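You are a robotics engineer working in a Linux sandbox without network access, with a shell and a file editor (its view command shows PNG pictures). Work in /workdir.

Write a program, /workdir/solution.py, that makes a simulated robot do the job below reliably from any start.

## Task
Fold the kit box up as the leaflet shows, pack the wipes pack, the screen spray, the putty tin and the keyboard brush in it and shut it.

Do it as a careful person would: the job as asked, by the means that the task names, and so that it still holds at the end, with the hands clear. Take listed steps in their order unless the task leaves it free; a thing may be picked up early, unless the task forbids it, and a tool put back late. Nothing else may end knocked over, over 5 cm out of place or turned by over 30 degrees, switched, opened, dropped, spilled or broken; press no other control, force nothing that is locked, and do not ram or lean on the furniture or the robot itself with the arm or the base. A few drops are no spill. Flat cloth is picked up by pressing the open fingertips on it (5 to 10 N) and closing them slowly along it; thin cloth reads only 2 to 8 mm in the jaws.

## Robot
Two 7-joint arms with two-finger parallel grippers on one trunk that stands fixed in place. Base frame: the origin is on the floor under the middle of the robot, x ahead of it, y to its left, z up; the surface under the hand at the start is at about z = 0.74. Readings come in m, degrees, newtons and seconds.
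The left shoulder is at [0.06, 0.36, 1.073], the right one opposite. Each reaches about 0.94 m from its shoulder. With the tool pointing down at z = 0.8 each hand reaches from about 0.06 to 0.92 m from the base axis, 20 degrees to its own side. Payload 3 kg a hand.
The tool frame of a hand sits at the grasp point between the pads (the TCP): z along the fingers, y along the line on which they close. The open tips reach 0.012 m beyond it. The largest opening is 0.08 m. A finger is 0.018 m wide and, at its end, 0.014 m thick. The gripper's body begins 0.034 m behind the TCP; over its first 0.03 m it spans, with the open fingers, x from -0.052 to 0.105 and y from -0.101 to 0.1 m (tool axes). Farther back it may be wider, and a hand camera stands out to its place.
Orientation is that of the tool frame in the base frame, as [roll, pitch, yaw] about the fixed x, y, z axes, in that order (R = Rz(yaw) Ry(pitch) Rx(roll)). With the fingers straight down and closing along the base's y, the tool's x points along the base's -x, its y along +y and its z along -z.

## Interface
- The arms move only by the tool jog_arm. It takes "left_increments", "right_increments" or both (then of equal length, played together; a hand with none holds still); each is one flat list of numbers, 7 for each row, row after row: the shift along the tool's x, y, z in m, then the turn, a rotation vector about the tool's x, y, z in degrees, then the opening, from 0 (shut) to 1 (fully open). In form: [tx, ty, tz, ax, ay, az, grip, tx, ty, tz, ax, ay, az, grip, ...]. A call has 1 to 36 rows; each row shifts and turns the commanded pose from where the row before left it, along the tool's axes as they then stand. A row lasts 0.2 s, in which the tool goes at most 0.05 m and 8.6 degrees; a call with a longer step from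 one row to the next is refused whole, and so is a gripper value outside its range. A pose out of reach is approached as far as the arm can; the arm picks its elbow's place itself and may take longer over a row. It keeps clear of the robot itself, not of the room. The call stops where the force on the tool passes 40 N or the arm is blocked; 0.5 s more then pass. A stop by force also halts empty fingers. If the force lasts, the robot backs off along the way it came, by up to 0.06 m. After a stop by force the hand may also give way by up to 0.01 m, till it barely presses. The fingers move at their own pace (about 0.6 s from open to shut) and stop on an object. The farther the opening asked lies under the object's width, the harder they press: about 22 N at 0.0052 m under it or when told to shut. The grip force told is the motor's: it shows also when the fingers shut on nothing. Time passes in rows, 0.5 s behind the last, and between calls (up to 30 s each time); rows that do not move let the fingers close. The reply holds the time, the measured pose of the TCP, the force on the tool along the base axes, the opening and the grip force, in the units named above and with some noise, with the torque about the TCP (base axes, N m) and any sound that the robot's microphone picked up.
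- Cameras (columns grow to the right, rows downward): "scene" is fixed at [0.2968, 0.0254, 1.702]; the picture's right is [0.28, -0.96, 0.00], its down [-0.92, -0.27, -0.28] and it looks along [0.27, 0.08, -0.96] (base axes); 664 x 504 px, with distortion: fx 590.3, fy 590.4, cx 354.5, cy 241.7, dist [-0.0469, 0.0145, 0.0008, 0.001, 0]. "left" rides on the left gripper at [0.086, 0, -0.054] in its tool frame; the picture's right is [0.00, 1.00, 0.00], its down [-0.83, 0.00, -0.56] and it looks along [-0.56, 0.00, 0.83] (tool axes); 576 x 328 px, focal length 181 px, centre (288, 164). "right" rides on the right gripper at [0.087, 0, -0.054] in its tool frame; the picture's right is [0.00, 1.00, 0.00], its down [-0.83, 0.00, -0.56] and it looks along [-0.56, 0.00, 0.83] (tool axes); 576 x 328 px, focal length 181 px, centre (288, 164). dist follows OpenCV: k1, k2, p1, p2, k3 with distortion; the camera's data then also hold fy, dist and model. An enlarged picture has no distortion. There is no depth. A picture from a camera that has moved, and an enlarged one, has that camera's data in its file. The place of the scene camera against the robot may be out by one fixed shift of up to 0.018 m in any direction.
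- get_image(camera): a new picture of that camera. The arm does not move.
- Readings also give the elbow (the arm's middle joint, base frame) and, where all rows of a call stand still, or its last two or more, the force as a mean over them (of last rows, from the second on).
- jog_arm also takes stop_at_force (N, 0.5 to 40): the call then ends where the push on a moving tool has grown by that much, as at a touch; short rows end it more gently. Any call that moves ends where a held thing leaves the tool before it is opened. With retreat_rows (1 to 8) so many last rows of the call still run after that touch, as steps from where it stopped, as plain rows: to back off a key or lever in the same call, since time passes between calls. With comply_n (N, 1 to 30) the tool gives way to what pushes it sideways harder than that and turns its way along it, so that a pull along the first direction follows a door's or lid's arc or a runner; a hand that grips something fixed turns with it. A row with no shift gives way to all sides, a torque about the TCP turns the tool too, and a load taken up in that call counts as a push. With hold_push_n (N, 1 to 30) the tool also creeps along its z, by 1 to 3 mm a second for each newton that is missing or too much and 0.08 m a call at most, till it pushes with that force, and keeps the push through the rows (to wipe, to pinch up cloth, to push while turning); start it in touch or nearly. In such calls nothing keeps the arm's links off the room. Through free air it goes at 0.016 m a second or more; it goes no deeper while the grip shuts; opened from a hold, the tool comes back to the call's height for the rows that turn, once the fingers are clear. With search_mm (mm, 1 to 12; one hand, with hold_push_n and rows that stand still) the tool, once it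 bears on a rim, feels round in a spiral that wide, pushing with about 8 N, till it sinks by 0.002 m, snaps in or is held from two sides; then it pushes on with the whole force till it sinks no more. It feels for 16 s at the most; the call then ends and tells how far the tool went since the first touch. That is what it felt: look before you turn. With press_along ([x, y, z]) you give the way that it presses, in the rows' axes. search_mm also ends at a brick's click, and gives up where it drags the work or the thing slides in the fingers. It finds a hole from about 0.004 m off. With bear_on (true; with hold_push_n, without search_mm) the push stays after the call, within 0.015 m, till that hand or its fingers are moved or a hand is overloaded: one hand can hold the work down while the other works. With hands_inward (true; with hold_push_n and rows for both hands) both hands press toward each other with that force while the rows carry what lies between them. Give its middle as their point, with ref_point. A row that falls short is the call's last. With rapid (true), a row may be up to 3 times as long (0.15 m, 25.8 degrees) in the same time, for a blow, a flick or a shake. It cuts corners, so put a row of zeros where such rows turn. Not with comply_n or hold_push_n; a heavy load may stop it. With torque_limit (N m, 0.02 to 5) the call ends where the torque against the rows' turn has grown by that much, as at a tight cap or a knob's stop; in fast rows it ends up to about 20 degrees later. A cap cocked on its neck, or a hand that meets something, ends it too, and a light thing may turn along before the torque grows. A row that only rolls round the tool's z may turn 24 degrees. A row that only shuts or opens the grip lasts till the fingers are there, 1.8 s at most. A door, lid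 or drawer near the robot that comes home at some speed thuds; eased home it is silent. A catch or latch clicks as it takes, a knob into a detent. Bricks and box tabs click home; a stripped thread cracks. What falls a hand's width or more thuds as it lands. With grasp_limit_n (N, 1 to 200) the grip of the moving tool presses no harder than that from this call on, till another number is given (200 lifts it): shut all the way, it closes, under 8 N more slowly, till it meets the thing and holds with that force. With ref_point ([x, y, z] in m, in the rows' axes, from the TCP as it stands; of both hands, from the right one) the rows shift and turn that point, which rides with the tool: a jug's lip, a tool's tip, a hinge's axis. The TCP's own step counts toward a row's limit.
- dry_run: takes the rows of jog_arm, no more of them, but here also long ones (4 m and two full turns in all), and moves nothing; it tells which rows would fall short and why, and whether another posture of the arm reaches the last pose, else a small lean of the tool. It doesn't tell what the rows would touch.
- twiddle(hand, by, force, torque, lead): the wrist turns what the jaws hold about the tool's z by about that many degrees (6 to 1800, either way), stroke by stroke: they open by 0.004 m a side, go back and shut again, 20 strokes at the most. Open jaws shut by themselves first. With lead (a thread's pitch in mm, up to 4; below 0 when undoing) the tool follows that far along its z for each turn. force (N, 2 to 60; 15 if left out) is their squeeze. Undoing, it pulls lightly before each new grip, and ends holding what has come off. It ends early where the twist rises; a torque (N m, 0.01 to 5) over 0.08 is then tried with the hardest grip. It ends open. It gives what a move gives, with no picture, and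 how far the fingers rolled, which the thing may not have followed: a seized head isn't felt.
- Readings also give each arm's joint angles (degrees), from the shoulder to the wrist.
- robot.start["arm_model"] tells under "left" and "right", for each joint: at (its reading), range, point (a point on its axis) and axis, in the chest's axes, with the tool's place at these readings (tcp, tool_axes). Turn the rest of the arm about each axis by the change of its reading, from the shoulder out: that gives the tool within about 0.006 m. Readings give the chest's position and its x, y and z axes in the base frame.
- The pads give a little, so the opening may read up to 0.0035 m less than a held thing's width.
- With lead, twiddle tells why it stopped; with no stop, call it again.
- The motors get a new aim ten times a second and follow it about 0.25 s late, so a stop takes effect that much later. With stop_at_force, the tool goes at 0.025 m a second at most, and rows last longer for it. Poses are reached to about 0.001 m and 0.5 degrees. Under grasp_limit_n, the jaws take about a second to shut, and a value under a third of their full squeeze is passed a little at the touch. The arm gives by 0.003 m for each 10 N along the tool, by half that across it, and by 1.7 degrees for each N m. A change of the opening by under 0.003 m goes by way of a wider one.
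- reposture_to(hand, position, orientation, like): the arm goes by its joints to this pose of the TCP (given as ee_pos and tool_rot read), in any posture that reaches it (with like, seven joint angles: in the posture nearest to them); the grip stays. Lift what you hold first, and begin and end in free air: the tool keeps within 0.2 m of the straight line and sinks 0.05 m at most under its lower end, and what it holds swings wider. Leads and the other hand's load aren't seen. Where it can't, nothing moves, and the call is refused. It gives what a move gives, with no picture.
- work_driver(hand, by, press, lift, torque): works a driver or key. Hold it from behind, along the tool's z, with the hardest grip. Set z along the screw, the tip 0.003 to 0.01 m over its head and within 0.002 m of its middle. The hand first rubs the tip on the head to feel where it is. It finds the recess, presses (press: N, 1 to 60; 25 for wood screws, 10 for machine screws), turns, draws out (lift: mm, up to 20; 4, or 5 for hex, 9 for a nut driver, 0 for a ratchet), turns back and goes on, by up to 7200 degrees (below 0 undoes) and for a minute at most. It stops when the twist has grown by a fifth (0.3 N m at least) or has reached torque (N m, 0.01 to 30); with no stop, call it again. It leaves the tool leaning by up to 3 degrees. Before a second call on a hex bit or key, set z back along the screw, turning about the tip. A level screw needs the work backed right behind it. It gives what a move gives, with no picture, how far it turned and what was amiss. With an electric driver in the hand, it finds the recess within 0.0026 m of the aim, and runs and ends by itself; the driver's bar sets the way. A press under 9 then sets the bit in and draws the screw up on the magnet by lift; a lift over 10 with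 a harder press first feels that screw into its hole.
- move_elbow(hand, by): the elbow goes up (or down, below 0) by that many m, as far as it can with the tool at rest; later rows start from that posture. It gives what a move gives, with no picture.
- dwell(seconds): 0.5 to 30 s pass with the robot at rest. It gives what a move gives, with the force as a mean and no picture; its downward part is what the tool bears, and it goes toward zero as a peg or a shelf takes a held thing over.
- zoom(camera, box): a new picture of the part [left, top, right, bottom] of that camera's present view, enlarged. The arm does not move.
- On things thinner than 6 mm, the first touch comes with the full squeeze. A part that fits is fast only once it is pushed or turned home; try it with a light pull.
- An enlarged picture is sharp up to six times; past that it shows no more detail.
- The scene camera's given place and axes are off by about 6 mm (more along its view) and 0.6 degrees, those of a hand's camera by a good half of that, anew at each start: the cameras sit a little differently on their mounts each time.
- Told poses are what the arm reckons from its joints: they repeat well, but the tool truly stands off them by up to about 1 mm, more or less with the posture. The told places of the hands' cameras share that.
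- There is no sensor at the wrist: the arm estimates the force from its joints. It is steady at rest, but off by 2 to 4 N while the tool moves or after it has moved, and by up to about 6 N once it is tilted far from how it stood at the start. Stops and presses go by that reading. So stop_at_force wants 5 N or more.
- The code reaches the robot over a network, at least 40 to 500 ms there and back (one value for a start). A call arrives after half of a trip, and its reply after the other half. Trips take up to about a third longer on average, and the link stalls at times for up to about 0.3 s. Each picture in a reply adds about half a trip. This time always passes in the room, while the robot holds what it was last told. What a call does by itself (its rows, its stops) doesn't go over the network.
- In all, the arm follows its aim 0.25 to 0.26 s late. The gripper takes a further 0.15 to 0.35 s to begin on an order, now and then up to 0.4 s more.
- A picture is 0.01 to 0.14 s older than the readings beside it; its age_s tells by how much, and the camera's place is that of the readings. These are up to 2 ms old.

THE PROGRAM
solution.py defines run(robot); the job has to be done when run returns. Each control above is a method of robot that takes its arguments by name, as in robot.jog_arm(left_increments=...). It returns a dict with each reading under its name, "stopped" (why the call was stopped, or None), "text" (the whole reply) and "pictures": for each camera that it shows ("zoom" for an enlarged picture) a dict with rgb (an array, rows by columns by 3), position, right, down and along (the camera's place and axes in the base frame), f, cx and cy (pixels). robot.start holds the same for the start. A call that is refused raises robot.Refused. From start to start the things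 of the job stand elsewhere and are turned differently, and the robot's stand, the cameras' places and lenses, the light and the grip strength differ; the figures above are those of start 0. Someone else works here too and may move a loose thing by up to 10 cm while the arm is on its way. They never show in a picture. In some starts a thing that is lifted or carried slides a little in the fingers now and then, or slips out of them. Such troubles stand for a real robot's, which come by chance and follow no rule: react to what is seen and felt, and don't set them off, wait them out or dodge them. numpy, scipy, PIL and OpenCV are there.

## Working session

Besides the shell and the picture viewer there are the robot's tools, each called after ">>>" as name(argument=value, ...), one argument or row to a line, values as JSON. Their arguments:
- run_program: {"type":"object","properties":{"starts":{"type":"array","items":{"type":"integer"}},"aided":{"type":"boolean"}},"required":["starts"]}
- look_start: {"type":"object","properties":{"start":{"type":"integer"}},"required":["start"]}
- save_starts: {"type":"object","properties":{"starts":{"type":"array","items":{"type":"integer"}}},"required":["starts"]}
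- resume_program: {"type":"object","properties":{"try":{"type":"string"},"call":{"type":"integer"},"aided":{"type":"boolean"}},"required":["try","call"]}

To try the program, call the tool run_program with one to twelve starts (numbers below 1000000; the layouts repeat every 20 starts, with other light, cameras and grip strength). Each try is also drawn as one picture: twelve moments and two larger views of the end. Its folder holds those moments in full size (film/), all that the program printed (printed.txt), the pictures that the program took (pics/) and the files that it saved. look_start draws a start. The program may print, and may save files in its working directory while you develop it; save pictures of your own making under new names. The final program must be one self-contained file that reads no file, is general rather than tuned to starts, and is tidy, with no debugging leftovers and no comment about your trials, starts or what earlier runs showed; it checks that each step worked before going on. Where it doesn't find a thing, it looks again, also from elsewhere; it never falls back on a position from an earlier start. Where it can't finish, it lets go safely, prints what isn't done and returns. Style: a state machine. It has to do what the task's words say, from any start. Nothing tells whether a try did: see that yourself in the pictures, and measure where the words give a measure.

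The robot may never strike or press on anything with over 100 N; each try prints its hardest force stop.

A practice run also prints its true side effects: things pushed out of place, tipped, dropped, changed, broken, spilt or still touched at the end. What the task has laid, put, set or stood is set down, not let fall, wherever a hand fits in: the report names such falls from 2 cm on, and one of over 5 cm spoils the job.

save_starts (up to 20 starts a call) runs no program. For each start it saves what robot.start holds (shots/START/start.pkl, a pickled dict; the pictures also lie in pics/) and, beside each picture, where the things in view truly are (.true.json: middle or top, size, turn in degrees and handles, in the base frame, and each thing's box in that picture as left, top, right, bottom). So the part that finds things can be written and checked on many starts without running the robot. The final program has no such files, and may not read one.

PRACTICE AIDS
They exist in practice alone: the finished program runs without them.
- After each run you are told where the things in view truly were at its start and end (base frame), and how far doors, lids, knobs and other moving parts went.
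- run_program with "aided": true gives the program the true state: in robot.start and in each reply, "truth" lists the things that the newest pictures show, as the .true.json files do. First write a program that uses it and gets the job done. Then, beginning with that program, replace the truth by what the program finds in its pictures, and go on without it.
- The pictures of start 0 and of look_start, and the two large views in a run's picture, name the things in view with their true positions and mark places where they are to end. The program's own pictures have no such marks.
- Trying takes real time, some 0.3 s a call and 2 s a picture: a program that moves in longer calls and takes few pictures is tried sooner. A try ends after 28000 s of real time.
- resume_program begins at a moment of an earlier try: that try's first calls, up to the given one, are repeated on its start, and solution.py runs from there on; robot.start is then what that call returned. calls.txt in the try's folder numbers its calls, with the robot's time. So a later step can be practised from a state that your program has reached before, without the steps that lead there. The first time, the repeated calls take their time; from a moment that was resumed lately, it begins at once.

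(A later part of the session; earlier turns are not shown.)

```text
TROUBLE-FREE 409 ss (array([55., 49., 40.]), -90, 46) -> (array([59., 48., 40.]), 89, 45) (array([ 4., -0.,  1.]), -1, 0)
TROUBLE free_thing the fingers did not get round the screen spray
TROUBLE-INSP 430 ss ASKEW [48. 49. 33.] top59 tilt44 (array([56., 48., 40.]), 90, 45)
TROUBLE-FREE 443 ss (array([56., 48., 40.]), 90, 46) -> (array([63., 48., 40.]), 89, 46) (array([7., 1., 1.]), -1, 0)
TROUBLE free_thing the fingers did not get round the screen spray
TROUBLE-INSP 464 ss ASKEW [48. 49. 33.] top59 tilt45 (array([56., 49., 40.]), 90, 46)
TROUBLE-FREE 477 ss (array([56., 49., 40.]), 90, 46) -> (array([62., 48., 40.]), 89, 45) (array([6., 0., 1.]), -1, 0)
TROUBLE free_thing the fingers did not get round the screen spray
su0 pb15 ssw15 fsw72 ffe86 sfw105 rfw121 lfw126 mr141 fbe157 slf177 clf226(gap18) rbw250 ct270 pt273 pt282 cp290 ct293 pt296 pt305! ts310 cp313 ct316 it319 pt330 ft334! ts344 cp347 ct350 it353 pt363 ft367! ts378 cp381 ct384 it387 pt397 ft401! ts411 cp414 ct417 it420 pt430 ft434! ts445 cp448 ct451 it454 pt464 ft468!

start 171: the program ran to its end; ended at 1011 s after 592 calls; force stops 1, the hardest at 40 N; side effects: kit wipes was dropped, not set down; kit spray was dropped, not set down; wipes pack was let fall 6 cm into its place; screen spray was let fall 6 cm into its place; picture: runs/114_start171/film.png
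truly, at the start (base frame, m): kit box middle [0.533, -0.03, 0.741], turned 18.0 degrees; wipes pack middle [0.704, 0.113, 0.75], turned 79.0 degrees; kit box inside top [0.532, -0.028, 0.743], turned 18.0 degrees; screen spray middle [0.809, 0.251, 0.75], turned 80.0 degrees; putty tin middle [0.741, -0.087, 0.75], turned 48.0 degrees; keyboard brush middle [0.762, 0.021, 0.749], turned 140.0 degrees; kit box lid middle [0.468, 0.172, 0.741], turned to 0.0 degrees (shut 90.0, open 0.0); kit box lid flap middle [0.439, 0.266, 0.741], turned to 0.0 degrees (shut 90.0, open 0.0); kit box right lid wing middle [0.557, 0.204, 0.741], turned to 0.0 degrees (shut 90.0, open 0.0); kit box left lid wing middle [0.378, 0.147, 0.741], turned to 0.0 degrees (shut 90.0, open 0.0); kit box left front ear middle [0.468, -0.166, 0.741], turned to -0.0 degrees (shut 90.0, open 0.0); kit box back wall middle [0.5, 0.074, 0.741], turned to -0.0 degrees (shut 90.0, open 0.0); kit box front wall middle [0.566, -0.134, 0.741], turned to -0.0 degrees (shut 90.0, open 0.0); kit box wall top middle [0.574, -0.16, 0.741], turned to -0.0 degrees (shut 90.0, open 0.0); kit box inner wall middle [0.583, -0.186, 0.741], turned to 0.0 degrees (shut 90.0, open 0.0); kit box right back ear middle [0.599, 0.104, 0.741], turned to 0.0 degrees (shut 90.0, open 0.0)
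truly, at the end (base frame, m): kit box middle [0.485, -0.038, 0.741], turned -1.0 degrees; wipes pack middle [0.498, -0.026, 0.753], turned 179.0 degrees; kit box inside top [0.485, -0.037, 0.743], turned -1.0 degrees; screen spray middle [0.48, 0.012, 0.753], turned 89.0 degrees; putty tin middle [0.741, -0.087, 0.75], turned 48.0 degrees; keyboard brush middle [0.762, 0.021, 0.749], turned 140.0 degrees; kit box wall top middle [0.484, -0.119, 0.791], turned to 88.3 degrees (shut 90.0, open 0.0); kit box right side middle [0.563, -0.039, 0.766], turned to 91.5 degrees (shut 90.0, open 0.0); kit box right back ear middle [0.536, 0.043, 0.765], turned to 88.0 degrees (shut 90.0, open 0.0); kit box inner wall middle [0.484, -0.116, 0.767], turned to 90.9 degrees (shut 90.0, open 0.0); kit box left back ear middle [0.433, 0.043, 0.766], turned to 90.2 degrees (shut 90.0, open 0.0); kit box left side middle [0.405, -0.038, 0.766], turned to 89.1 degrees (shut 90.0, open 0.0); kit box front wall middle [0.484, -0.123, 0.766], turned to 89.4 degrees (shut 90.0, open 0.0); kit box left front ear middle [0.434, -0.119, 0.766], turned to 89.6 degrees (shut 90.0, open 0.0); kit box back wall middle [0.486, 0.068, 0.752], turned to 25.0 degrees (shut 90.0, open 0.0); kit box right lid wing middle [0.56, 0.157, 0.813], turned to 92.6 degrees (shut 90.0, open 0.0)
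truly, parts that move: kit box lid turns from 90 (shut) to 0 (open) degrees: 0 at the start, -2.8 to 11.1 on the way, -1.2 at the end; kit box lid flap turns from 90 (shut) to 0 (open) degrees: 0 at the start, 0 to 172 on the way, 97.9 at the end; kit box right lid wing turns from 90 (shut) to 0 (open) degrees: 0 at the start, -0.1 to 172 on the way, 92.6 at the end; kit box left lid wing turns from 90 (shut) to 0 (open) degrees: 0 at the start, -0.1 to 88.8 on the way, 44.8 at the end; kit box left front ear turns from 90 (shut) to 0 (open) degrees: -0 at the start, -43.6 to 141.4 on the way, 89.6 at the end; kit box back wall turns from 90 (shut) to 0 (open) degrees: -0 at the start, -6.4 to 67.5 on the way, 25 at the end; kit box front wall turns from 90 (shut) to 0 (open) degrees: -0 at the start, -0 to 90.5 on the way, 89.4 at the end; kit box wall top turns from 90 (shut) to 0 (open) degrees: -0 at the start, -0 to 97.4 on the way, 88.3 at the end
8., 30., 13.]), 89, 0) (array([ 2., -1.,  1.]), 0, 0)
TROUBLE free_thing the fingers did not get round the screen spray
TROUBLE-INSP 361 ss flat [27. 32. 13.] top23 tilt0 (array([18., 31., 13.]), 90, 0)
TROUBLE-FREE 373 ss (array([18., 31., 13.]), 90, 0) -> (array([ 1., 12., 13.]), 90, 0) (array([ 1., -0.,  1.]), 1, 0)
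TROUBLE free_thing the fingers did not get round the screen spray
TROUBLE-INSP 394 ss flat [10. 13. 13.] top23 tilt0 (array([ 1., 11., 13.]), 90, 0)
TROUBLE-FREE 406 ss (array([ 1., 11., 13.]), 90, 0) -> (array([-15.,  -7.,  13.]), 90, 0) (array([ 1., -1.,  1.]), 1, 0)
TROUBLE free_thing the fingers did not get round the screen spray
TROUBLE check_packing not in its place: wipes pack
TROUBLE-INSP 436 wp flat [-33. -43.  13.] top23 tilt0 (array([-33., -45.,  13.]), -2, 0)
TROUBLE-FREE 450 wp (array([-33., -45.,  13.]), -2, 0) -> (array([-20., -27.,  13.]), 1, 0) (array([ 1., -1.,  1.]), 0, 0)
TROUBLE free_thing the fingers did not get round the wipes pack
TROUBLE-INSP 472 wp flat [-20. -24.  13.] top23 tilt0 (array([-20., -27.,  13.]), 1, 0)
TROUBLE-FREE 484 wp (array([-20., -27.,  13.]), 1, 0) -> (array([-4., -7., 13.]), 1, 0) (array([ 1., -0.,  1.]), 0, 0)
TROUBLE free_thing the fingers did not get round the wipes pack
TROUBLE-INSP 506 wp flat [-4. -4. 13.] top23 tilt0 (array([-4., -7., 13.]), 1, 0)
TROUBLE-FREE 520 wp (array([-4., -7., 13.]), 1, 0) -> (array([14., 12., 13.]), 1, 0) (array([ 1., -1.,  1.]), 0, 0)
TROUBLE free_thing the fingers did not get round the wipes pack
TROUBLE-INSP 542 wp flat [12. 14. 13.] top23 tilt0 (array([13., 12., 13.]), 1, 0)
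TROUBLE-FREE 556 wp (array([13., 12., 13.]), 1, 0) -> (array([-3., -5., 13.]), 1, 0) (array([ 1., -1.,  1.]), 0, 0)
TROUBLE free_thing the fingers did not get round the wipes pack
TROUBLE-INSP 577 wp flat [-4. -4. 13.] top23 tilt0 (array([-3., -5., 13.]), 1, 0)
TROUBLE-FREE 590 wp (array([-3., -5., 13.]), 1, 0) -> (array([14., 12., 13.]), 0, 0) (array([ 2., -0.,  1.]), 0, 0)
TROUBLE free_thing the fingers did not get round the wipes pack
su0 pb15 ssw15 fsw53 ffe67 sfw85! ts95 sfw98 rfw121 lfw126 mr141 fbe157 slf178 clf225(gap16) rbw248 ct267 pt270 pt279! ts284 cp287 ct290 pt293 pt302! ts307 cp310 ct313 it316 pt326 ft330! ts341 cp344 ct347 it350 pt361 ft365! ts375 cp378 ct381 it384 pt394 ft398! ts408 cp411! ts416 cp419 ct422 it425 pt436 ft440! ts452 cp455 ct458 it461 pt472 ft476! ts486 cp489 ct492 it495 pt506 ft510! ts522 cp525 ct528 it531 pt542 ft546! ts558 cp561 ct564 it567 pt577 ft581!

start 161: the program ran to its end; ended at 1288 s after 822 calls; force stops 0; side effects: none; picture: runs/114_start161/film.png
truly, at the start (base frame, m): kit box middle [0.563, 0.041, 0.741], turned -6.0 degrees; wipes pack middle [0.794, 0.116, 0.75], turned 81.0 degrees; kit box inside top [0.563, 0.043, 0.743], turned -6.0 degrees; screen spray middle [0.781, 0.29, 0.75], turned 24.0 degrees; putty tin middle [0.743, -0.104, 0.75], turned -140.0 degrees; keyboard brush middle [0.803, -0.006, 0.749], turned -148.0 degrees; kit box left lid wing middle [0.493, 0.265, 0.741], turned to 0.0 degrees (shut 90.0, open 0.0); kit box lid middle [0.586, 0.252, 0.741], turned to 0.0 degrees (shut 90.0, open 0.0); kit box left back ear middle [0.472, 0.16, 0.741], turned to 0.0 degrees (shut 90.0, open 0.0); kit box back wall middle [0.575, 0.149, 0.741], turned to -0.0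 degrees (shut 90.0, open 0.0); kit box lid flap middle [0.596, 0.351, 0.741], turned to 0.0 degrees (shut 90.0, open 0.0); kit box right lid wing middle [0.679, 0.246, 0.741], turned to 0.0 degrees (shut 90.0, open 0.0); kit box inner wall middle [0.546, -0.122, 0.741], turned to 0.0 degrees (shut 90.0, open 0.0); kit box left side middle [0.46, 0.052, 0.741], turned to -0.0 degrees (shut 90.0, open 0.0); kit box right back ear middle [0.678, 0.138, 0.741], turned to 0.0 degrees (shut 90.0, open 0.0); folded teal t-shirt middle [0.614, -0.379, 0.769], turned -89.0 degrees
truly, at the end (base frame, m): kit box middle [0.499, -0.06, 0.741], turned -3.0 degrees; wipes pack middle [0.465, -0.08, 0.753], turned 177.0 degrees; kit box inside top [0.499, -0.058, 0.743], turned -3.0 degrees; screen spray middle [0.477, -0.022, 0.753], turned 86.0 degrees; putty tin middle [0.542, -0.032, 0.753], turned -27.0 degrees; keyboard brush middle [0.531, -0.091, 0.752], turned -3.0 degrees; kit box lid flap middle [0.514, 0.204, 0.84], turned to 97.7 degrees (shut 90.0, open 0.0); kit box wall top middle [0.495, -0.141, 0.791], turned to 87.4 degrees (shut 90.0, open 0.0); kit box lid middle [0.511, 0.142, 0.792], turned to -1.2 degrees (shut 90.0, open 0.0); kit box right lid wing middle [0.584, 0.133, 0.811], turned to 92.3 degrees (shut 90.0, open 0.0); kit box left lid wing middle [0.422, 0.144, 0.805], turned to 43.2 degrees (shut 90.0, open 0.0); kit box inner wall middle [0.495, -0.137, 0.767], turned to 91.7 degrees (shut 90.0, open 0.0); kit box front wall middle [0.495, -0.144, 0.766], turned to 89.4 degrees (shut 90.0, open 0.0); kit box right side middle [0.578, -0.065, 0.766], turned to 89.7 degrees (shut 90.0, open 0.0); kit box left side middle [0.42, -0.056, 0.766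], turned to 89.1 degrees (shut 90.0, open 0.0); kit box back wall middle [0.505, 0.046, 0.751], turned to 23.9 degrees (shut 90.0, open 0.0)
truly, parts that move: kit box left lid wing turns from 90 (shut) to 0 (open) degrees: 0 at the start, 0 to 86.1 on the way, 43.2 at the end; kit box lid turns from 90 (shut) to 0 (open) degrees: 0 at the start, -2.8 to 13.7 on the way, -1.2 at the end; kit box left back ear turns from 90 (shut) to 0 (open) degrees: 0 at the start, -33.7 to 169.8 on the way, 85.9 at the end; kit box back wall turns from 90 (shut) to 0 (open) degrees: -0 at the start, -8.3 to 66 on the way, 23.9 at the end; kit box lid flap turns from 90 (shut) to 0 (open) degrees: 0 at the start, -0.1 to 172 on the way, 97.7 at the end; kit box right lid wing turns from 90 (shut) to 0 (open) degrees: 0 at the start, -0.1 to 172 on the way, 92.3 at the end; kit box inner wall turns from 90 (shut) to 0 (open) degrees: 0 at the start, 0 to 110.9 on the way, 91.7 at the end; kit box left side turns from 90 (shut) to 0 (open) degrees: -0 at the start, -0 to 149.6 on the way, 89.1 at the end
wp (array([37., 50., 13.]), -6, 0) -> (array([22., 31., 13.]), -5, 0) (array([-0.,  2.,  1.]), -1, 0)
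TROUBLE free_thing the fingers did not get round the wipes pack
TROUBLE-INSP 383 wp flat [24. 30. 13.] top23 tilt0 (array([23., 30., 13.]), -5, 0)
TROUBLE-DROP pt [105.   7.  80.] (array([112.,  12.,  22.]), 76, 86)
TROUBLE pack_thing dropped
TROUBLE-INSP 477 pt ASKEW [114.  11.  22.] top45 tilt84 (array([112.,  12.,  22.]), 76, 86)
TROUBLE lay_flat the putty tin did not lie flat and was set aside
TROUBLE-INSP 510 pt ASKEW [181. -57.  21.] top44 tilt85 (array([179., -56.,  22.]), 49, 86)
TROUBLE lay_flat the putty tin did not lie flat and was set aside
TROUBLE-INSP 544 pt ASKEW [199. -60.  21.] top44 tilt85 (array([197., -60.,  22.]), 65, 86)
TROUBLE lay_flat the putty tin did not lie flat and was set aside
TROUBLE-INSP 578 pt ASKEW [184. -53.  22.] top45 tilt82 (array([182., -52.,  22.]), -47, 98)
TROUBLE lay_flat the putty tin did not lie flat and was set aside
TROUBLE-INSP 612 pt flat [215. -38.  11.] top21 tilt0 (array([214., -38.,  10.]), -6, 180)
TROUBLE-DROP kb [ 56. -22.  80.] (array([ 55., -36.,  33.]), -39, 58)
TROUBLE pack_thing dropped
TROUBLE-INSP 679 kb ASKEW [ 57. -32.  35.] top64 tilt61 (array([ 55., -36.,  33.]), -39, 58)
TROUBLE-FREE 691 kb (array([ 55., -36.,  33.]), -39, 58) -> (array([ 40., -21.,  33.]), 81, 90) (array([-0.,  1.,  1.]), 0, 0)
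TROUBLE free_thing the fingers did not get round the keyboard brush
TROUBLE-INSP 724 kb ASKEW [ 41. -17.  38.] top69 tilt88 (array([ 39., -22.,  33.]), 81, 90)
TROUBLE lay_flat the keyboard brush did not lie flat and was set aside
TROUBLE-INSP 769 kb ASKEW [181. -55.  31.] top61 tilt90 (array([178., -60.,  30.]), 80, 90)
TROUBLE lay_flat the keyboard brush did not lie flat and was set aside
TROUBLE-INSP 803 kb flat [149. -52.   9.] top18 tilt0 (array([146., -57.,   9.]), -12, 180)
su0 pb15 ssw15 fsw53 ffe67 sfw86 rfw103 lfw108 mr128 fbe144 slf163 clf211(gap17) rbw234 ct254 pt257 pt279! ts284 cp287 ct290 it305 pt316 ft320! ts331 cp334 ct337 it340 pt350 ft354! ts364 cp367 ct370 it373 pt383 pt390 cp398 ct401 pt404 pt418 cp426 ct429 pt432 pt441! ts446 cp449 ct452 it467 pt477 lf484! ts491 cp494 ct497 it500 pt510 lf517! ts525 cp528 ct531 it534 pt544 lf551! ts559 cp562 ct565 it568 pt578 lf585! ts593 cp596 ct599 it602 pt612 pt620 cp628 ct631 pt634 pt654! ts659 cp662 ct665 it668 pt679 ft683! ts693 cp696 ct699 it714 pt724 lf731! ts738 cp741 ct744 it759 pt769 lf776! ts784 cp787 ct790 it793 pt803 pt811 cp819

start 170: the program ran to its end; ended at 868 s after 559 calls; force stops 0; side effects: kit putty was dropped, not set down; putty tin was let fall 6 cm into its place; keyboard brush was let fall 4 cm into its place; picture: runs/114_start170/film.png
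truly, at the start (base frame, m): kit box middle [0.39, -0.07, 0.741], turned 12.0 degrees; wipes pack middle [0.592, 0.093, 0.75], turned -163.0 degrees; kit box inside top [0.389, -0.068, 0.743], turned 12.0 degrees; screen spray middle [0.487, 0.263, 0.75], turned -12.0 degrees; putty tin middle [0.623, -0.226, 0.75], turned -169.0 degrees; keyboard brush middle [0.614, 0.019, 0.749], turned 170.0 degrees; kit box right lid wing middle [0.436, 0.161, 0.741], turned to 0.0 degrees (shut 90.0, open 0.0); kit box right back ear middle [0.468, 0.058, 0.741], turned to 0.0 degrees (shut 90.0, open 0.0); kit box right front ear middle [0.514, -0.156, 0.741], turned to -0.0 degrees (shut 90.0, open 0.0); box leaflet middle [0.788, 0.071, 0.873], turned -93.0 degrees; kit box inner wall middle [0.424, -0.23, 0.741], turned to 0.0 degrees (shut 90.0, open 0.0); kit box lid flap middle [0.324, 0.234, 0.741], turned to 0.0 degrees (shut 90.0, open 0.0); kit box lid middle [0.345, 0.138, 0.741], turned to 0.0 degrees (shut 90.0, open 0.0); kit box wall top middle [0.418, -0.203, 0.741], turned to -0.0 degrees (shut 90.0, open 0.0); kit box front wall middle [0.412, -0.176, 0.741], turned to -0.0 degrees (shut 90.0, open 0.0); kit box back wall middle [0.367, 0.037, 0.741], turned to -0.0 degrees (shut 90.0, open 0.0)
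truly, at the end (base frame, m): kit box middle [0.432, -0.182, 0.741], turned 6.0 degrees; wipes pack middle [0.402, -0.207, 0.753], turned -174.0 degrees; kit box inside top [0.432, -0.18, 0.743], turned 6.0 degrees; screen spray middle [0.401, -0.147, 0.753], turned 96.0 degrees; putty tin middle [0.471, -0.147, 0.753], turned -175.0 degrees; keyboard brush middle [0.459, -0.224, 0.752], turned 94.0 degrees; kit box lid flap middle [0.407, 0.063, 0.868], turned to 97.7 degrees (shut 90.0, open 0.0); kit box lid middle [0.412, 0.009, 0.811], turned to -1.0 degrees (shut 90.0, open 0.0); kit box right lid wing middle [0.486, 0.01, 0.828], turned to 92.2 degrees (shut 90.0, open 0.0); kit box left lid wing middle [0.326, -0.004, 0.824], turned to 47.0 degrees (shut 90.0, open 0.0); kit box wall top middle [0.441, -0.262, 0.791], turned to 87.8 degrees (shut 90.0, open 0.0); kit box inner wall middle [0.44, -0.258, 0.767], turned to 91.4 degrees (shut 90.0, open 0.0); kit box front wall middle [0.441, -0.265, 0.766], turned to 89.4 degrees (shut 90.0, open 0.0); kit box left side middle [0.353, -0.19, 0.766], turned to 89.1 degrees (shut 90.0, open 0.0); kit box right side middle [0.511, -0.173, 0.766], turned to 89.6 degrees (shut 90.0, open 0.0); kit box back wall middle [0.421, -0.077, 0.755], turned to 33.3 degrees (shut 90.0, open 0.0)
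truly, parts that move: kit box right lid wing turns from 90 (shut) to 0 (open) degrees: 0 at the start, -0.1 to 172 on the way, 92.2 at the end; kit box right back ear turns from 90 (shut) to 0 (open) degrees: 0 at the start, -36.9 to 168.8 on the way, 85.4 at the end; kit box right front ear turns from 90 (shut) to 0 (open) degrees: -0 at the start, -36.4 to 137.8 on the way, 89.6 at the end; kit box inner wall turns from 90 (shut) to 0 (open) degrees: 0 at the start, 0 to 111 on the way, 91.4 at the end; kit box lid flap turns from 90 (shut) to 0 (open) degrees: 0 at the start, 0 to 172 on the way, 97.7 at the end; kit box lid turns from 90 (shut) to 0 (open) degrees: 0 at the start, -2.9 to 11.8 on the way, -1 at the end; kit box wall top turns from 90 (shut) to 0 (open) degrees: -0 at the start, -0 to 94.9 on the way, 87.8 at the end; kit box front wall turns from 90 (shut) to 0 (open) degrees: -0 at the start, -0 to 91.5 on the way, 89.4 at the end
pack thing: dropped
pack thing: dropped
pack thing: dropped
free thing: the fingers did not get round the keyboard brush
free thing: the fingers did not get round the keyboard brush
free thing: the fingers did not get round the keyboard brush
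free thing: the fingers did not get round the keyboard brush
TROUBLE-DROP wp [ 27.  52. 192.] (array([14., 38., 13.]), 3, 0)
TROUBLE pack_thing dropped
TROUBLE-INSP 301 wp flat [13. 40. 13.] top23 tilt0 (array([14., 39., 13.]), 3, 0)
TROUBLE-DROP pt [62. 16. 80.] (array([51., 25., 13.]), -7, 0)
TROUBLE pack_thing dropped
TROUBLE-INSP 382 pt flat [50. 27. 14.] top24 tilt0 (array([52., 25., 13.]), -7, 0)
TROUBLE-DROP kb [72.  1. 80.] (array([ 24., -46.,  12.]), 88, 180)
TROUBLE pack_thing dropped
TROUBLE-INSP 436 kb ASKEW [ 16. -44.  20.] top39 tilt89 (array([ 24., -46.,  12.]), 88, 180)
TROUBLE-FREE 449 kb (array([ 24., -46.,  12.]), 88, 180) -> (array([ 24., -46.,  12.]), 88, 180) (array([ 1., -1.,  1.]), 0, 0)
TROUBLE free_thing the fingers did not get round the keyboard brush
TROUBLE-INSP 470 kb ASKEW [ 16. -44.  21.] top39 tilt90 (array([ 24., -46.,  12.]), 88, 180)
TROUBLE-FREE 483 kb (array([ 24., -46.,  12.]), 88, 180) -> (array([ 24., -46.,  12.]), 88, 180) (array([ 2., -2.,  1.]), 0, 0)
TROUBLE free_thing the fingers did not get round the keyboard brush
TROUBLE-INSP 504 kb ASKEW [ 16. -44.  20.] top39 tilt87 (array([ 24., -46.,  12.]), 88, 180)
TROUBLE-FREE 517 kb (array([ 24., -46.,  12.]), 88, 180) -> (array([ 24., -46.,  12.]), 88, 180) (array([ 2., -2.,  1.]), 0, 0)
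TROUBLE free_thing the fingers did not get round the keyboard brush
TROUBLE-INSP 538 kb ASKEW [ 16. -44.  21.] top39 tilt90 (array([ 24., -46.,  12.]), 88, 180)
TROUBLE-FREE 551 kb (array([ 24., -46.,  12.]), 88, 180) -> (array([ 24., -46.,  12.]), 88, 180) (array([ 2., -1.,  1.]), 0, 0)
TROUBLE free_thing the fingers did not get round the keyboard brush
su0 pb15 ssw28(gap14) fsw63 ffe77 sfw95 rfw113 lfw119 mr136 fbe152 slf172 clf221(gap19) rbw244 ct264 pt267 pt276! ts281 cp284 ct287 it290 pt301 pt308 cp316 ct319 pt326 pt335 cp343 ct346 pt349 pt358! ts363 cp366 ct369 it372 pt382 pt389 cp397 ct400 pt403 pt412! ts417 cp420 ct423 it426 pt436 ft440! ts451 cp454 ct457 it460 pt470 ft474! ts485 cp488 ct491 it494 pt504 ft508! ts519 cp522 ct525 it528 pt538 ft542! ts553 cp556

start 159: the program ran to its end; ended at 835 s after 555 calls; force stops 1, the hardest at 40 N; side effects: kit spray was dropped, not set down; wipes pack was let fall 4 cm into its place; screen spray was let fall 13 cm into its place; picture: runs/114_start159/film.png
truly, at the start (base frame, m): kit box middle [0.475, -0.047, 0.741], turned 25.0 degrees; wipes pack middle [0.694, 0.06, 0.75], turned 177.0 degrees; kit box inside top [0.474, -0.046, 0.743], turned 25.0 degrees; screen spray middle [0.661, 0.166, 0.75], turned -56.0 degrees; putty tin middle [0.693, -0.278, 0.75], turned 128.0 degrees; keyboard brush middle [0.682, -0.092, 0.749], turned 72.0 degrees; kit box left front ear middle [0.427, -0.19, 0.741], turned to -0.0 degrees (shut 90.0, open 0.0); kit box right back ear middle [0.524, 0.095, 0.741], turned to 0.0 degrees (shut 90.0, open 0.0); kit box inner wall middle [0.544, -0.196, 0.741], turned to 0.0 degrees (shut 90.0, open 0.0); kit box wall top middle [0.532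, -0.171, 0.741], turned to -0.0 degrees (shut 90.0, open 0.0); kit box front wall middle [0.521, -0.146, 0.741], turned to -0.0 degrees (shut 90.0, open 0.0); kit box right lid wing middle [0.47, 0.188, 0.741], turned to 0.0 degrees (shut 90.0, open 0.0); kit box right side middle [0.569, -0.004, 0.741], turned to -0.0 degrees (shut 90.0, open 0.0); box leaflet middle [0.865, -0.019, 0.873], turned -88.0 degrees; kit box left side middle [0.381, -0.091, 0.741], turned to -0.0 degrees (shut 90.0, open 0.0); kit box right front ear middle [0.615, -0.104, 0.741], turned to -0.0 degrees (shut 90.0, open 0.0)
truly, at the end (base frame, m): kit box middle [0.433, -0.122, 0.741], turned 0.0 degrees; wipes pack middle [0.401, -0.143, 0.753], turned 179.0 degrees; kit box inside top [0.433, -0.12, 0.743], turned 0.0 degrees; screen spray middle [0.405, -0.084, 0.753], turned -91.0 degrees; putty tin middle [0.478, -0.093, 0.753], turned 117.0 degrees; keyboard brush middle [0.466, -0.151, 0.752], turned -1.0 degrees; kit box lid flap middle [0.434, 0.124, 0.869], turned to 97.6 degrees (shut 90.0, open 0.0); kit box lid middle [0.434, 0.07, 0.811], turned to -1.1 degrees (shut 90.0, open 0.0); kit box right lid wing middle [0.508, 0.062, 0.829], turned to 91.8 degrees (shut 90.0, open 0.0); kit box left lid wing middle [0.347, 0.066, 0.824], turned to 47.7 degrees (shut 90.0, open 0.0); kit box wall top middle [0.433, -0.203, 0.791], turned to 88.0 degrees (shut 90.0, open 0.0); kit box inner wall middle [0.433, -0.199, 0.767], turned to 91.1 degrees (shut 90.0, open 0.0); kit box front wall middle [0.433, -0.206, 0.766], turned to 89.4 degrees (shut 90.0, open 0.0); kit box left side middle [0.354, -0.121, 0.766], turned to 89.1 degrees (shut 90.0, open 0.0); kit box right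 side middle [0.512, -0.122, 0.766], turned to 89.9 degrees (shut 90.0, open 0.0); kit box back wall middle [0.434, -0.017, 0.755], turned to 33.5 degrees (shut 90.0, open 0.0)
truly, parts that move: kit box left front ear turns from 90 (shut) to 0 (open) degrees: -0 at the start, -35.2 to 141.7 on the way, 89.6 at the end; kit box right back ear turns from 90 (shut) to 0 (open) degrees: 0 at the start, -40.8 to 169.5 on the way, 85.2 at the end; kit box inner wall turns from 90 (shut) to 0 (open) degrees: 0 at the start, 0 to 109.3 on the way, 91.1 at the end; kit box wall top turns from 90 (shut) to 0 (open) degrees: -0 at the start, -0 to 97.7 on the way, 88 at the end; kit box front wall turns from 90 (shut) to 0 (open) degrees: -0 at the start, -0 to 90.5 on the way, 89.4 at the end; kit box right lid wing turns from 90 (shut) to 0 (open) degrees: 0 at the start, -0.1 to 172 on the way, 91.8 at the end; kit box right side turns from 90 (shut) to 0 (open) degrees: -0 at the start, -0 to 151.2 on the way, 89.9 at the end; kit box left side turns from 90 (shut) to 0 (open) degrees: -0 at the start, -0.1 to 150.1 on the way, 89.1 at the end
crease lid flaps: a move ended early: stopped in row 12 (right hand): the force on the tool passed its limit at 40 N (the readings are from after the stop); the commanded pose is now the measured one
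pack thing: dropped
pack thing: dropped
pack thing: dropped
lay flat: the putty tin did not lie flat and was set aside
lay flat: the putty tin did not lie flat and was set aside
pick thing: a move ended early: stopped in row 3 (right hand): the held thing left the tool; the commanded pose is now the measured one
TROUBLE crease_lid_flaps a move ended early: stopped in row 12 (right hand): the force on the tool passed its limit at 40 N (the readings are from after the stop); the commanded pose is now the measured one
TROUBLE-DROP wp [ -9. -12.  80.] (array([-14., -13.,  13.]), 0, 0)
TROUBLE pack_thing dropped
TROUBLE-INSP 340 wp flat [-14. -13.  13.] top23 tilt0 (array([-13., -13.,  13.]), 0, 0)
TROUBLE-DROP ss [-24.  37. 147.] (array([-27.,  37.,  13.]), -90, 0)
TROUBLE pack_thing dropped
TROUBLE-DROP pt [60. 15. 80.] (array([53.,  7., 25.]), -88, 86)
TROUBLE pack_thing dropped
TROUBLE-INSP 417 pt ASKEW [51.  8. 28.] top52 tilt77 (array([53.,  7., 25.]), -88, 86)
TROUBLE lay_flat the putty tin did not lie flat and was set aside
TROUBLE-INSP 450 pt ASKEW [ 159. -141.   22.] top44 tilt86 (array([ 160., -141.,   22.]), -88, 86)
TROUBLE lay_flat the putty tin did not lie flat and was set aside
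TROUBLE-INSP 484 pt flat [ 196. -129.   10.] top21 tilt0 (array([ 198., -130.,   10.]), -43, 0)
TROUBLE pick_thing a move ended early: stopped in row 3 (right hand): the held thing left the tool; the commanded pose is now the measured one
TROUBLE-INSP 513 pt flat [ 198. -128.   10.] top21 tilt0 (array([ 199., -129.,   10.]), -47, 0)
su0 pb15 ssw15 fsw72 ffe86 sfw104 rfw121 lfw126 mr141 fbe157 slf177 clf225!(gap17) ts245 mr248 fbe253 slf265 clf268 rbw283 ct303 pt306 pt315! ts320 cp323 ct326 it329 pt340 pt347 cp355 ct358 pt361 pt370! ts375 cp378 ct381 pt384 pt393! ts398 cp401 ct404 it407 pt417 lf424! ts431 cp434 ct437 it440 pt450 lf457! ts465 cp468 ct471 it474 pt484! ts494 cp497 ct500 it503 pt513 pt521 cp529 ct532 pt535 pt544 cp552

start 154: the program ran to its end; ended at 957 s after 576 calls; force stops 0; side effects: kit spray was dropped, not set down; screen spray was let fall 14 cm into its place; picture: runs/114_start154/film.png
truly, at the start (base frame, m): kit box middle [0.475, 0.051, 0.741], turned 24.0 degrees; wipes pack middle [0.723, 0.116, 0.75], turned -92.0 degrees; kit box inside top [0.474, 0.052, 0.743], turned 24.0 degrees; screen spray middle [0.613, 0.313, 0.75], turned -12.0 degrees; putty tin middle [0.714, -0.045, 0.75], turned 1.0 degrees; keyboard brush middle [0.724, 0.031, 0.749], turned -1.0 degrees; kit box inner wall middle [0.542, -0.099, 0.741], turned to -0.0 degrees (shut 90.0, open 0.0); kit box wall top middle [0.531, -0.074, 0.741], turned to -0.0 degrees (shut 90.0, open 0.0); kit box right front ear middle [0.614, -0.008, 0.741], turned to -0.0 degrees (shut 90.0, open 0.0); kit box front wall middle [0.519, -0.049, 0.741], turned to -0.0 degrees (shut 90.0, open 0.0); kit box right lid wing middle [0.473, 0.286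, 0.741], turned to 0.0 degrees (shut 90.0, open 0.0); kit box right back ear middle [0.526, 0.192, 0.741], turned to 0.0 degrees (shut 90.0, open 0.0); kit box lid middle [0.389, 0.245, 0.741], turned to -0.0 degrees (shut 90.0, open 0.0); kit box left front ear middle [0.425, -0.092, 0.741], turned to -0.0 degrees (shut 90.0, open 0.0); kit box back wall middle [0.431, 0.15, 0.741], turned to -0.0 degrees (shut 90.0, open 0.0); kit box right side middle [0.57, 0.093, 0.741], turned to -0.0 degrees (shut 90.0, open 0.0)
truly, at the end (base frame, m): kit box middle [0.482, -0.13, 0.741], turned -1.0 degrees; wipes pack middle [0.447, -0.151, 0.753], turned -1.0 degrees; kit box inside top [0.482, -0.128, 0.743], turned -1.0 degrees; screen spray middle [0.454, -0.091, 0.753], turned 88.0 degrees; putty tin middle [0.525, -0.101, 0.753], turned -30.0 degrees; keyboard brush middle [0.661, -0.144, 0.756], turned 0.0 degrees; kit box right side middle [0.561, -0.131, 0.766], turned to 89.5 degrees (shut 90.0, open 0.0); kit box right back ear middle [0.534, -0.048, 0.766], turned to 84.8 degrees (shut 90.0, open 0.0); kit box right lid wing middle [0.557, 0.054, 0.828], turned to 92.5 degrees (shut 90.0, open 0.0); kit box right front ear middle [0.531, -0.212, 0.766], turned to 89.6 degrees (shut 90.0, open 0.0); kit box wall top middle [0.481, -0.211, 0.791], turned to 88.5 degrees (shut 90.0, open 0.0); kit box inner wall middle [0.481, -0.207, 0.766], turned to 90.6 degrees (shut 90.0, open 0.0); kit box back wall middle [0.483, -0.025, 0.755], turned to 33.1 degrees (shut 90.0, open 0.0); kit box front wall middle [0.481, -0.215, 0.766], turned to 89.4 degrees (shut 90.0, open 0.0); kit box lid middle [0.484, 0.062, 0.81], turned to -1.1 degrees (shut 90.0, open 0.0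); kit box left back ear middle [0.431, -0.049, 0.766], turned to 89.4 degrees (shut 90.0, open 0.0)
truly, parts that move: kit box inner wall turns from 90 (shut) to 0 (open) degrees: -0 at the start, -0 to 108.5 on the way, 90.6 at the end; kit box wall top turns from 90 (shut) to 0 (open) degrees: -0 at the start, -0 to 97.2 on the way, 88.5 at the end; kit box right front ear turns from 90 (shut) to 0 (open) degrees: -0 at the start, -38.2 to 137.9 on the way, 89.6 at the end; kit box front wall turns from 90 (shut) to 0 (open) degrees: -0 at the start, -0 to 90.5 on the way, 89.4 at the end; kit box right lid wing turns from 90 (shut) to 0 (open) degrees: 0 at the start, 0 to 172 on the way, 92.5 at the end; kit box right back ear turns from 90 (shut) to 0 (open) degrees: 0 at the start, -38.7 to 170.2 on the way, 84.8 at the end; kit box lid turns from 90 (shut) to 0 (open) degrees: -0 at the start, -2.6 to 7.7 on the way, -1.1 at the end; kit box left front ear turns from 90 (shut) to 0 (open) degrees: -0 at the start, -43.5 to 142.4 on the way, 89.6 at the end
pack thing: dropped
lay flat: the wipes pack did not lie flat and was set aside
pack thing: dropped
pack thing: dropped
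lay flat: the keyboard brush did not lie flat and was set aside
lay flat: the keyboard brush did not lie flat and was set aside
lay flat: the keyboard brush did not lie flat and was set aside
lay flat: the keyboard brush did not lie flat and was set aside
lay flat: the keyboard brush did not lie flat and was set aside
not done: lay flat and the steps after it
TROUBLE-DROP wp [59. 19. 80.] (array([51., 15., 35.]), 1, 47)
TROUBLE pack_thing dropped
TROUBLE-INSP 287 wp ASKEW [49. 16. 35.] top66 tilt48 (array([51., 15., 35.]), 1, 47)
TROUBLE lay_flat the wipes pack did not lie flat and was set aside
TROUBLE-INSP 320 wp flat [177. -40.  10.] top20 tilt0 (array([179., -41.,  10.]), 1, 0)
TROUBLE-DROP ss [-25.  37. 147.] (array([-27.,  38.,  13.]), 90, 0)
TROUBLE pack_thing dropped
TROUBLE-DROP kb [68.  4. 80.] (array([ 47., -13.,  37.]), -17, 91)
TROUBLE pack_thing dropped
TROUBLE-INSP 425 kb ASKEW [ 51. -13.  34.] top63 tilt70 (array([ 47., -12.,  37.]), -16, 90)
TROUBLE lay_flat the keyboard brush did not lie flat and was set aside
TROUBLE-INSP 459 kb ASKEW [174. -39.   4.] top21 tilt77 (array([175., -39.,  16.]), 3, 90)
TROUBLE lay_flat the keyboard brush did not lie flat and was set aside
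TROUBLE-INSP 493 kb ASKEW [181. -69.   5.] top21 tilt73 (array([182., -70.,  16.]), 1, 90)
TROUBLE lay_flat the keyboard brush did not lie flat and was set aside
TROUBLE-INSP 527 kb ASKEW [180. -11.   4.] top20 tilt73 (array([182., -11.,  16.]), 1, 90)
TROUBLE lay_flat the keyboard brush did not lie flat and was set aside
TROUBLE-INSP 561 kb ASKEW [181. -68.   5.] top22 tilt70 (array([182., -69.,  16.]), 1, 90)
TROUBLE lay_flat the keyboard brush did not lie flat and was set aside
su0 pb15 ssw15 fsw52 ffe66 sfw85 rfw101 lfw106 mr122 fbe138 slf159 clf207(gap18) rbw230 ct250 pt253 pt262! ts267 cp270 ct273 it276 pt287 lf294! ts301 cp304 ct307 it310 pt320 pt328 cp336 ct339 pt346 pt355! ts360 cp363 ct366 pt369 pt378 cp386 ct389 pt392 pt401! ts406 cp409 ct412 it415 pt425 lf432! ts440 cp443 ct446 it449 pt459 lf466! ts474 cp477 ct480 it483 pt493 lf500! ts508 cp511 ct514 it517 pt527 lf534! ts542 cp545 ct548 it551 pt561 lf568!

start 155: the program ran to its end; ended at 764 s after 459 calls; force stops 0; side effects: kit spray was dropped, not set down; screen spray was let fall 16 cm into its place; picture: runs/114_start155/film.png
truly, at the start (base frame, m): kit box middle [0.556, -0.095, 0.741], turned 22.0 degrees; wipes pack middle [0.729, 0.03, 0.75], turned -102.0 degrees; kit box inside top [0.556, -0.094, 0.743], turned 22.0 degrees; screen spray middle [0.626, 0.234, 0.75], turned 144.0 degrees; putty tin middle [0.761, -0.228, 0.75], turned -134.0 degrees; keyboard brush middle [0.789, -0.095, 0.749], turned 40.0 degrees; kit box right lid wing middle [0.562, 0.14, 0.741], turned to 0.0 degrees (shut 90.0, open 0.0); kit box lid flap middle [0.439, 0.193, 0.741], turned to 0.0 degrees (shut 90.0, open 0.0); kit box lid middle [0.476, 0.101, 0.741],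 turned to -0.0 degrees (shut 90.0, open 0.0); kit box right back ear middle [0.611, 0.044, 0.741], turned to 0.0 degrees (shut 90.0, open 0.0); kit box back wall middle [0.515, 0.005, 0.741], turned to -0.0 degrees (shut 90.0, open 0.0); kit box left lid wing middle [0.389, 0.069, 0.741], turned to 0.0 degrees (shut 90.0, open 0.0); kit box left front ear middle [0.502, -0.236, 0.741], turned to -0.0 degrees (shut 90.0, open 0.0); kit box wall top middle [0.608, -0.222, 0.741], turned to -0.0 degrees (shut 90.0, open 0.0); kit box inner wall middle [0.618, -0.247, 0.741], turned to 0.0 degrees (shut 90.0, open 0.0); kit box front wall middle [0.597, -0.196, 0.741], turned to -0.0 degrees (shut 90.0, open 0.0)
truly, at the end (base frame, m): kit box middle [0.525, -0.172, 0.741], turned 0.0 degrees; wipes pack middle [0.49, -0.191, 0.753], turned -1.0 degrees; kit box inside top [0.525, -0.17, 0.743], turned 0.0 degrees; screen spray middle [0.496, -0.135, 0.753], turned -90.0 degrees; putty tin middle [0.565, -0.14, 0.753], turned -149.0 degrees; keyboard brush middle [0.558, -0.2, 0.752], turned -2.0 degrees; kit box lid flap middle [0.527, 0.075, 0.866], turned to 97.9 degrees (shut 90.0, open 0.0); kit box lid middle [0.526, 0.021, 0.81], turned to -1.2 degrees (shut 90.0, open 0.0); kit box right lid wing middle [0.6, 0.013, 0.827], turned to 92.4 degrees (shut 90.0, open 0.0); kit box left lid wing middle [0.438, 0.017, 0.823], turned to 45.1 degrees (shut 90.0, open 0.0); kit box wall top middle [0.524, -0.253, 0.791], turned to 87.8 degrees (shut 90.0, open 0.0); kit box inner wall middle [0.524, -0.249, 0.767], turned to 91.3 degrees (shut 90.0, open 0.0); kit box front wall middle [0.524, -0.256, 0.766], turned to 89.4 degrees (shut 90.0, open 0.0); kit box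 left side middle [0.445, -0.171, 0.766], turned to 89.1 degrees (shut 90.0, open 0.0); kit box right side middle [0.604, -0.172, 0.766], turned to 89.0 degrees (shut 90.0, open 0.0); kit box back wall middle [0.525, -0.067, 0.755], turned to 32.8 degrees (shut 90.0, open 0.0)
truly, parts that move: kit box right lid wing turns from 90 (shut) to 0 (open) degrees: 0 at the start, -0.1 to 172 on the way, 92.4 at the end; kit box lid flap turns from 90 (shut) to 0 (open) degrees: 0 at the start, -0.1 to 172 on the way, 97.9 at the end; kit box lid turns from 90 (shut) to 0 (open) degrees: -0 at the start, -3.5 to 11.8 on the way, -1.2 at the end; kit box right back ear turns from 90 (shut) to 0 (open) degrees: 0 at the start, -44.8 to 168.8 on the way, 84.7 at the end; kit box back wall turns from 90 (shut) to 0 (open) degrees: -0 at the start, -7.8 to 86.8 on the way, 32.8 at the end; kit box left lid wing turns from 90 (shut) to 0 (open) degrees: 0 at the start, -0.1 to 89 on the way, 45.1 at the end; kit box left front ear turns from 90 (shut) to 0 (open) degrees: -0 at the start, -27.8 to 141.2 on the way, 89.6 at the end; kit box wall top turns from 90 (shut) to 0 (open) degrees: -0 at the start, -0 to 98 on the way, 87.8 at the end
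pack thing: dropped
pack thing: dropped
pack thing: dropped
lay flat: the keyboard brush did not lie flat and was set aside
TROUBLE-DROP wp [ 20.  26. 192.] (array([15., 20., 13.]), -20, 0)
TROUBLE pack_thing dropped
TROUBLE-INSP 291 wp flat [14. 22. 13.] top23 tilt0 (array([15., 20., 13.]), -20, 0)
TROUBLE-DROP ss [-25.  37. 170.] (array([-26.,  34.,  13.]), -90, 0)
TROUBLE pack_thing dropped
TROUBLE-DROP kb [ 56. -18.  80.] (array([ 53., -20.,  32.]), 0, 51)
TROUBLE pack_thing dropped
TROUBLE-INSP 407 kb ASKEW [ 52. -24.  35.] top62 tilt89 (array([ 53., -21.,  32.]), 0, 51)
TROUBLE lay_flat the keyboard brush did not lie flat and was set aside
TROUBLE-INSP 440 kb flat [189. -56.   9.] top18 tilt0 (array([193., -52.,   9.]), -24, 0)
su0 pb15 ssw15 fsw54 ffe68 sfw86 rfw103 lfw109 mr123 fbe143 slf162 clf211(gap19) rbw234 ct254 pt257 pt266! ts271 cp274 ct277 it280 pt291 pt298 cp306 ct309 pt316 pt325! ts330 cp333 ct336 pt339 pt348 cp356 ct359 pt362 pt383! ts388 cp391 ct394 it397 pt407 lf414! ts421 cp424 ct427 it430 pt440 pt448 cp456
```

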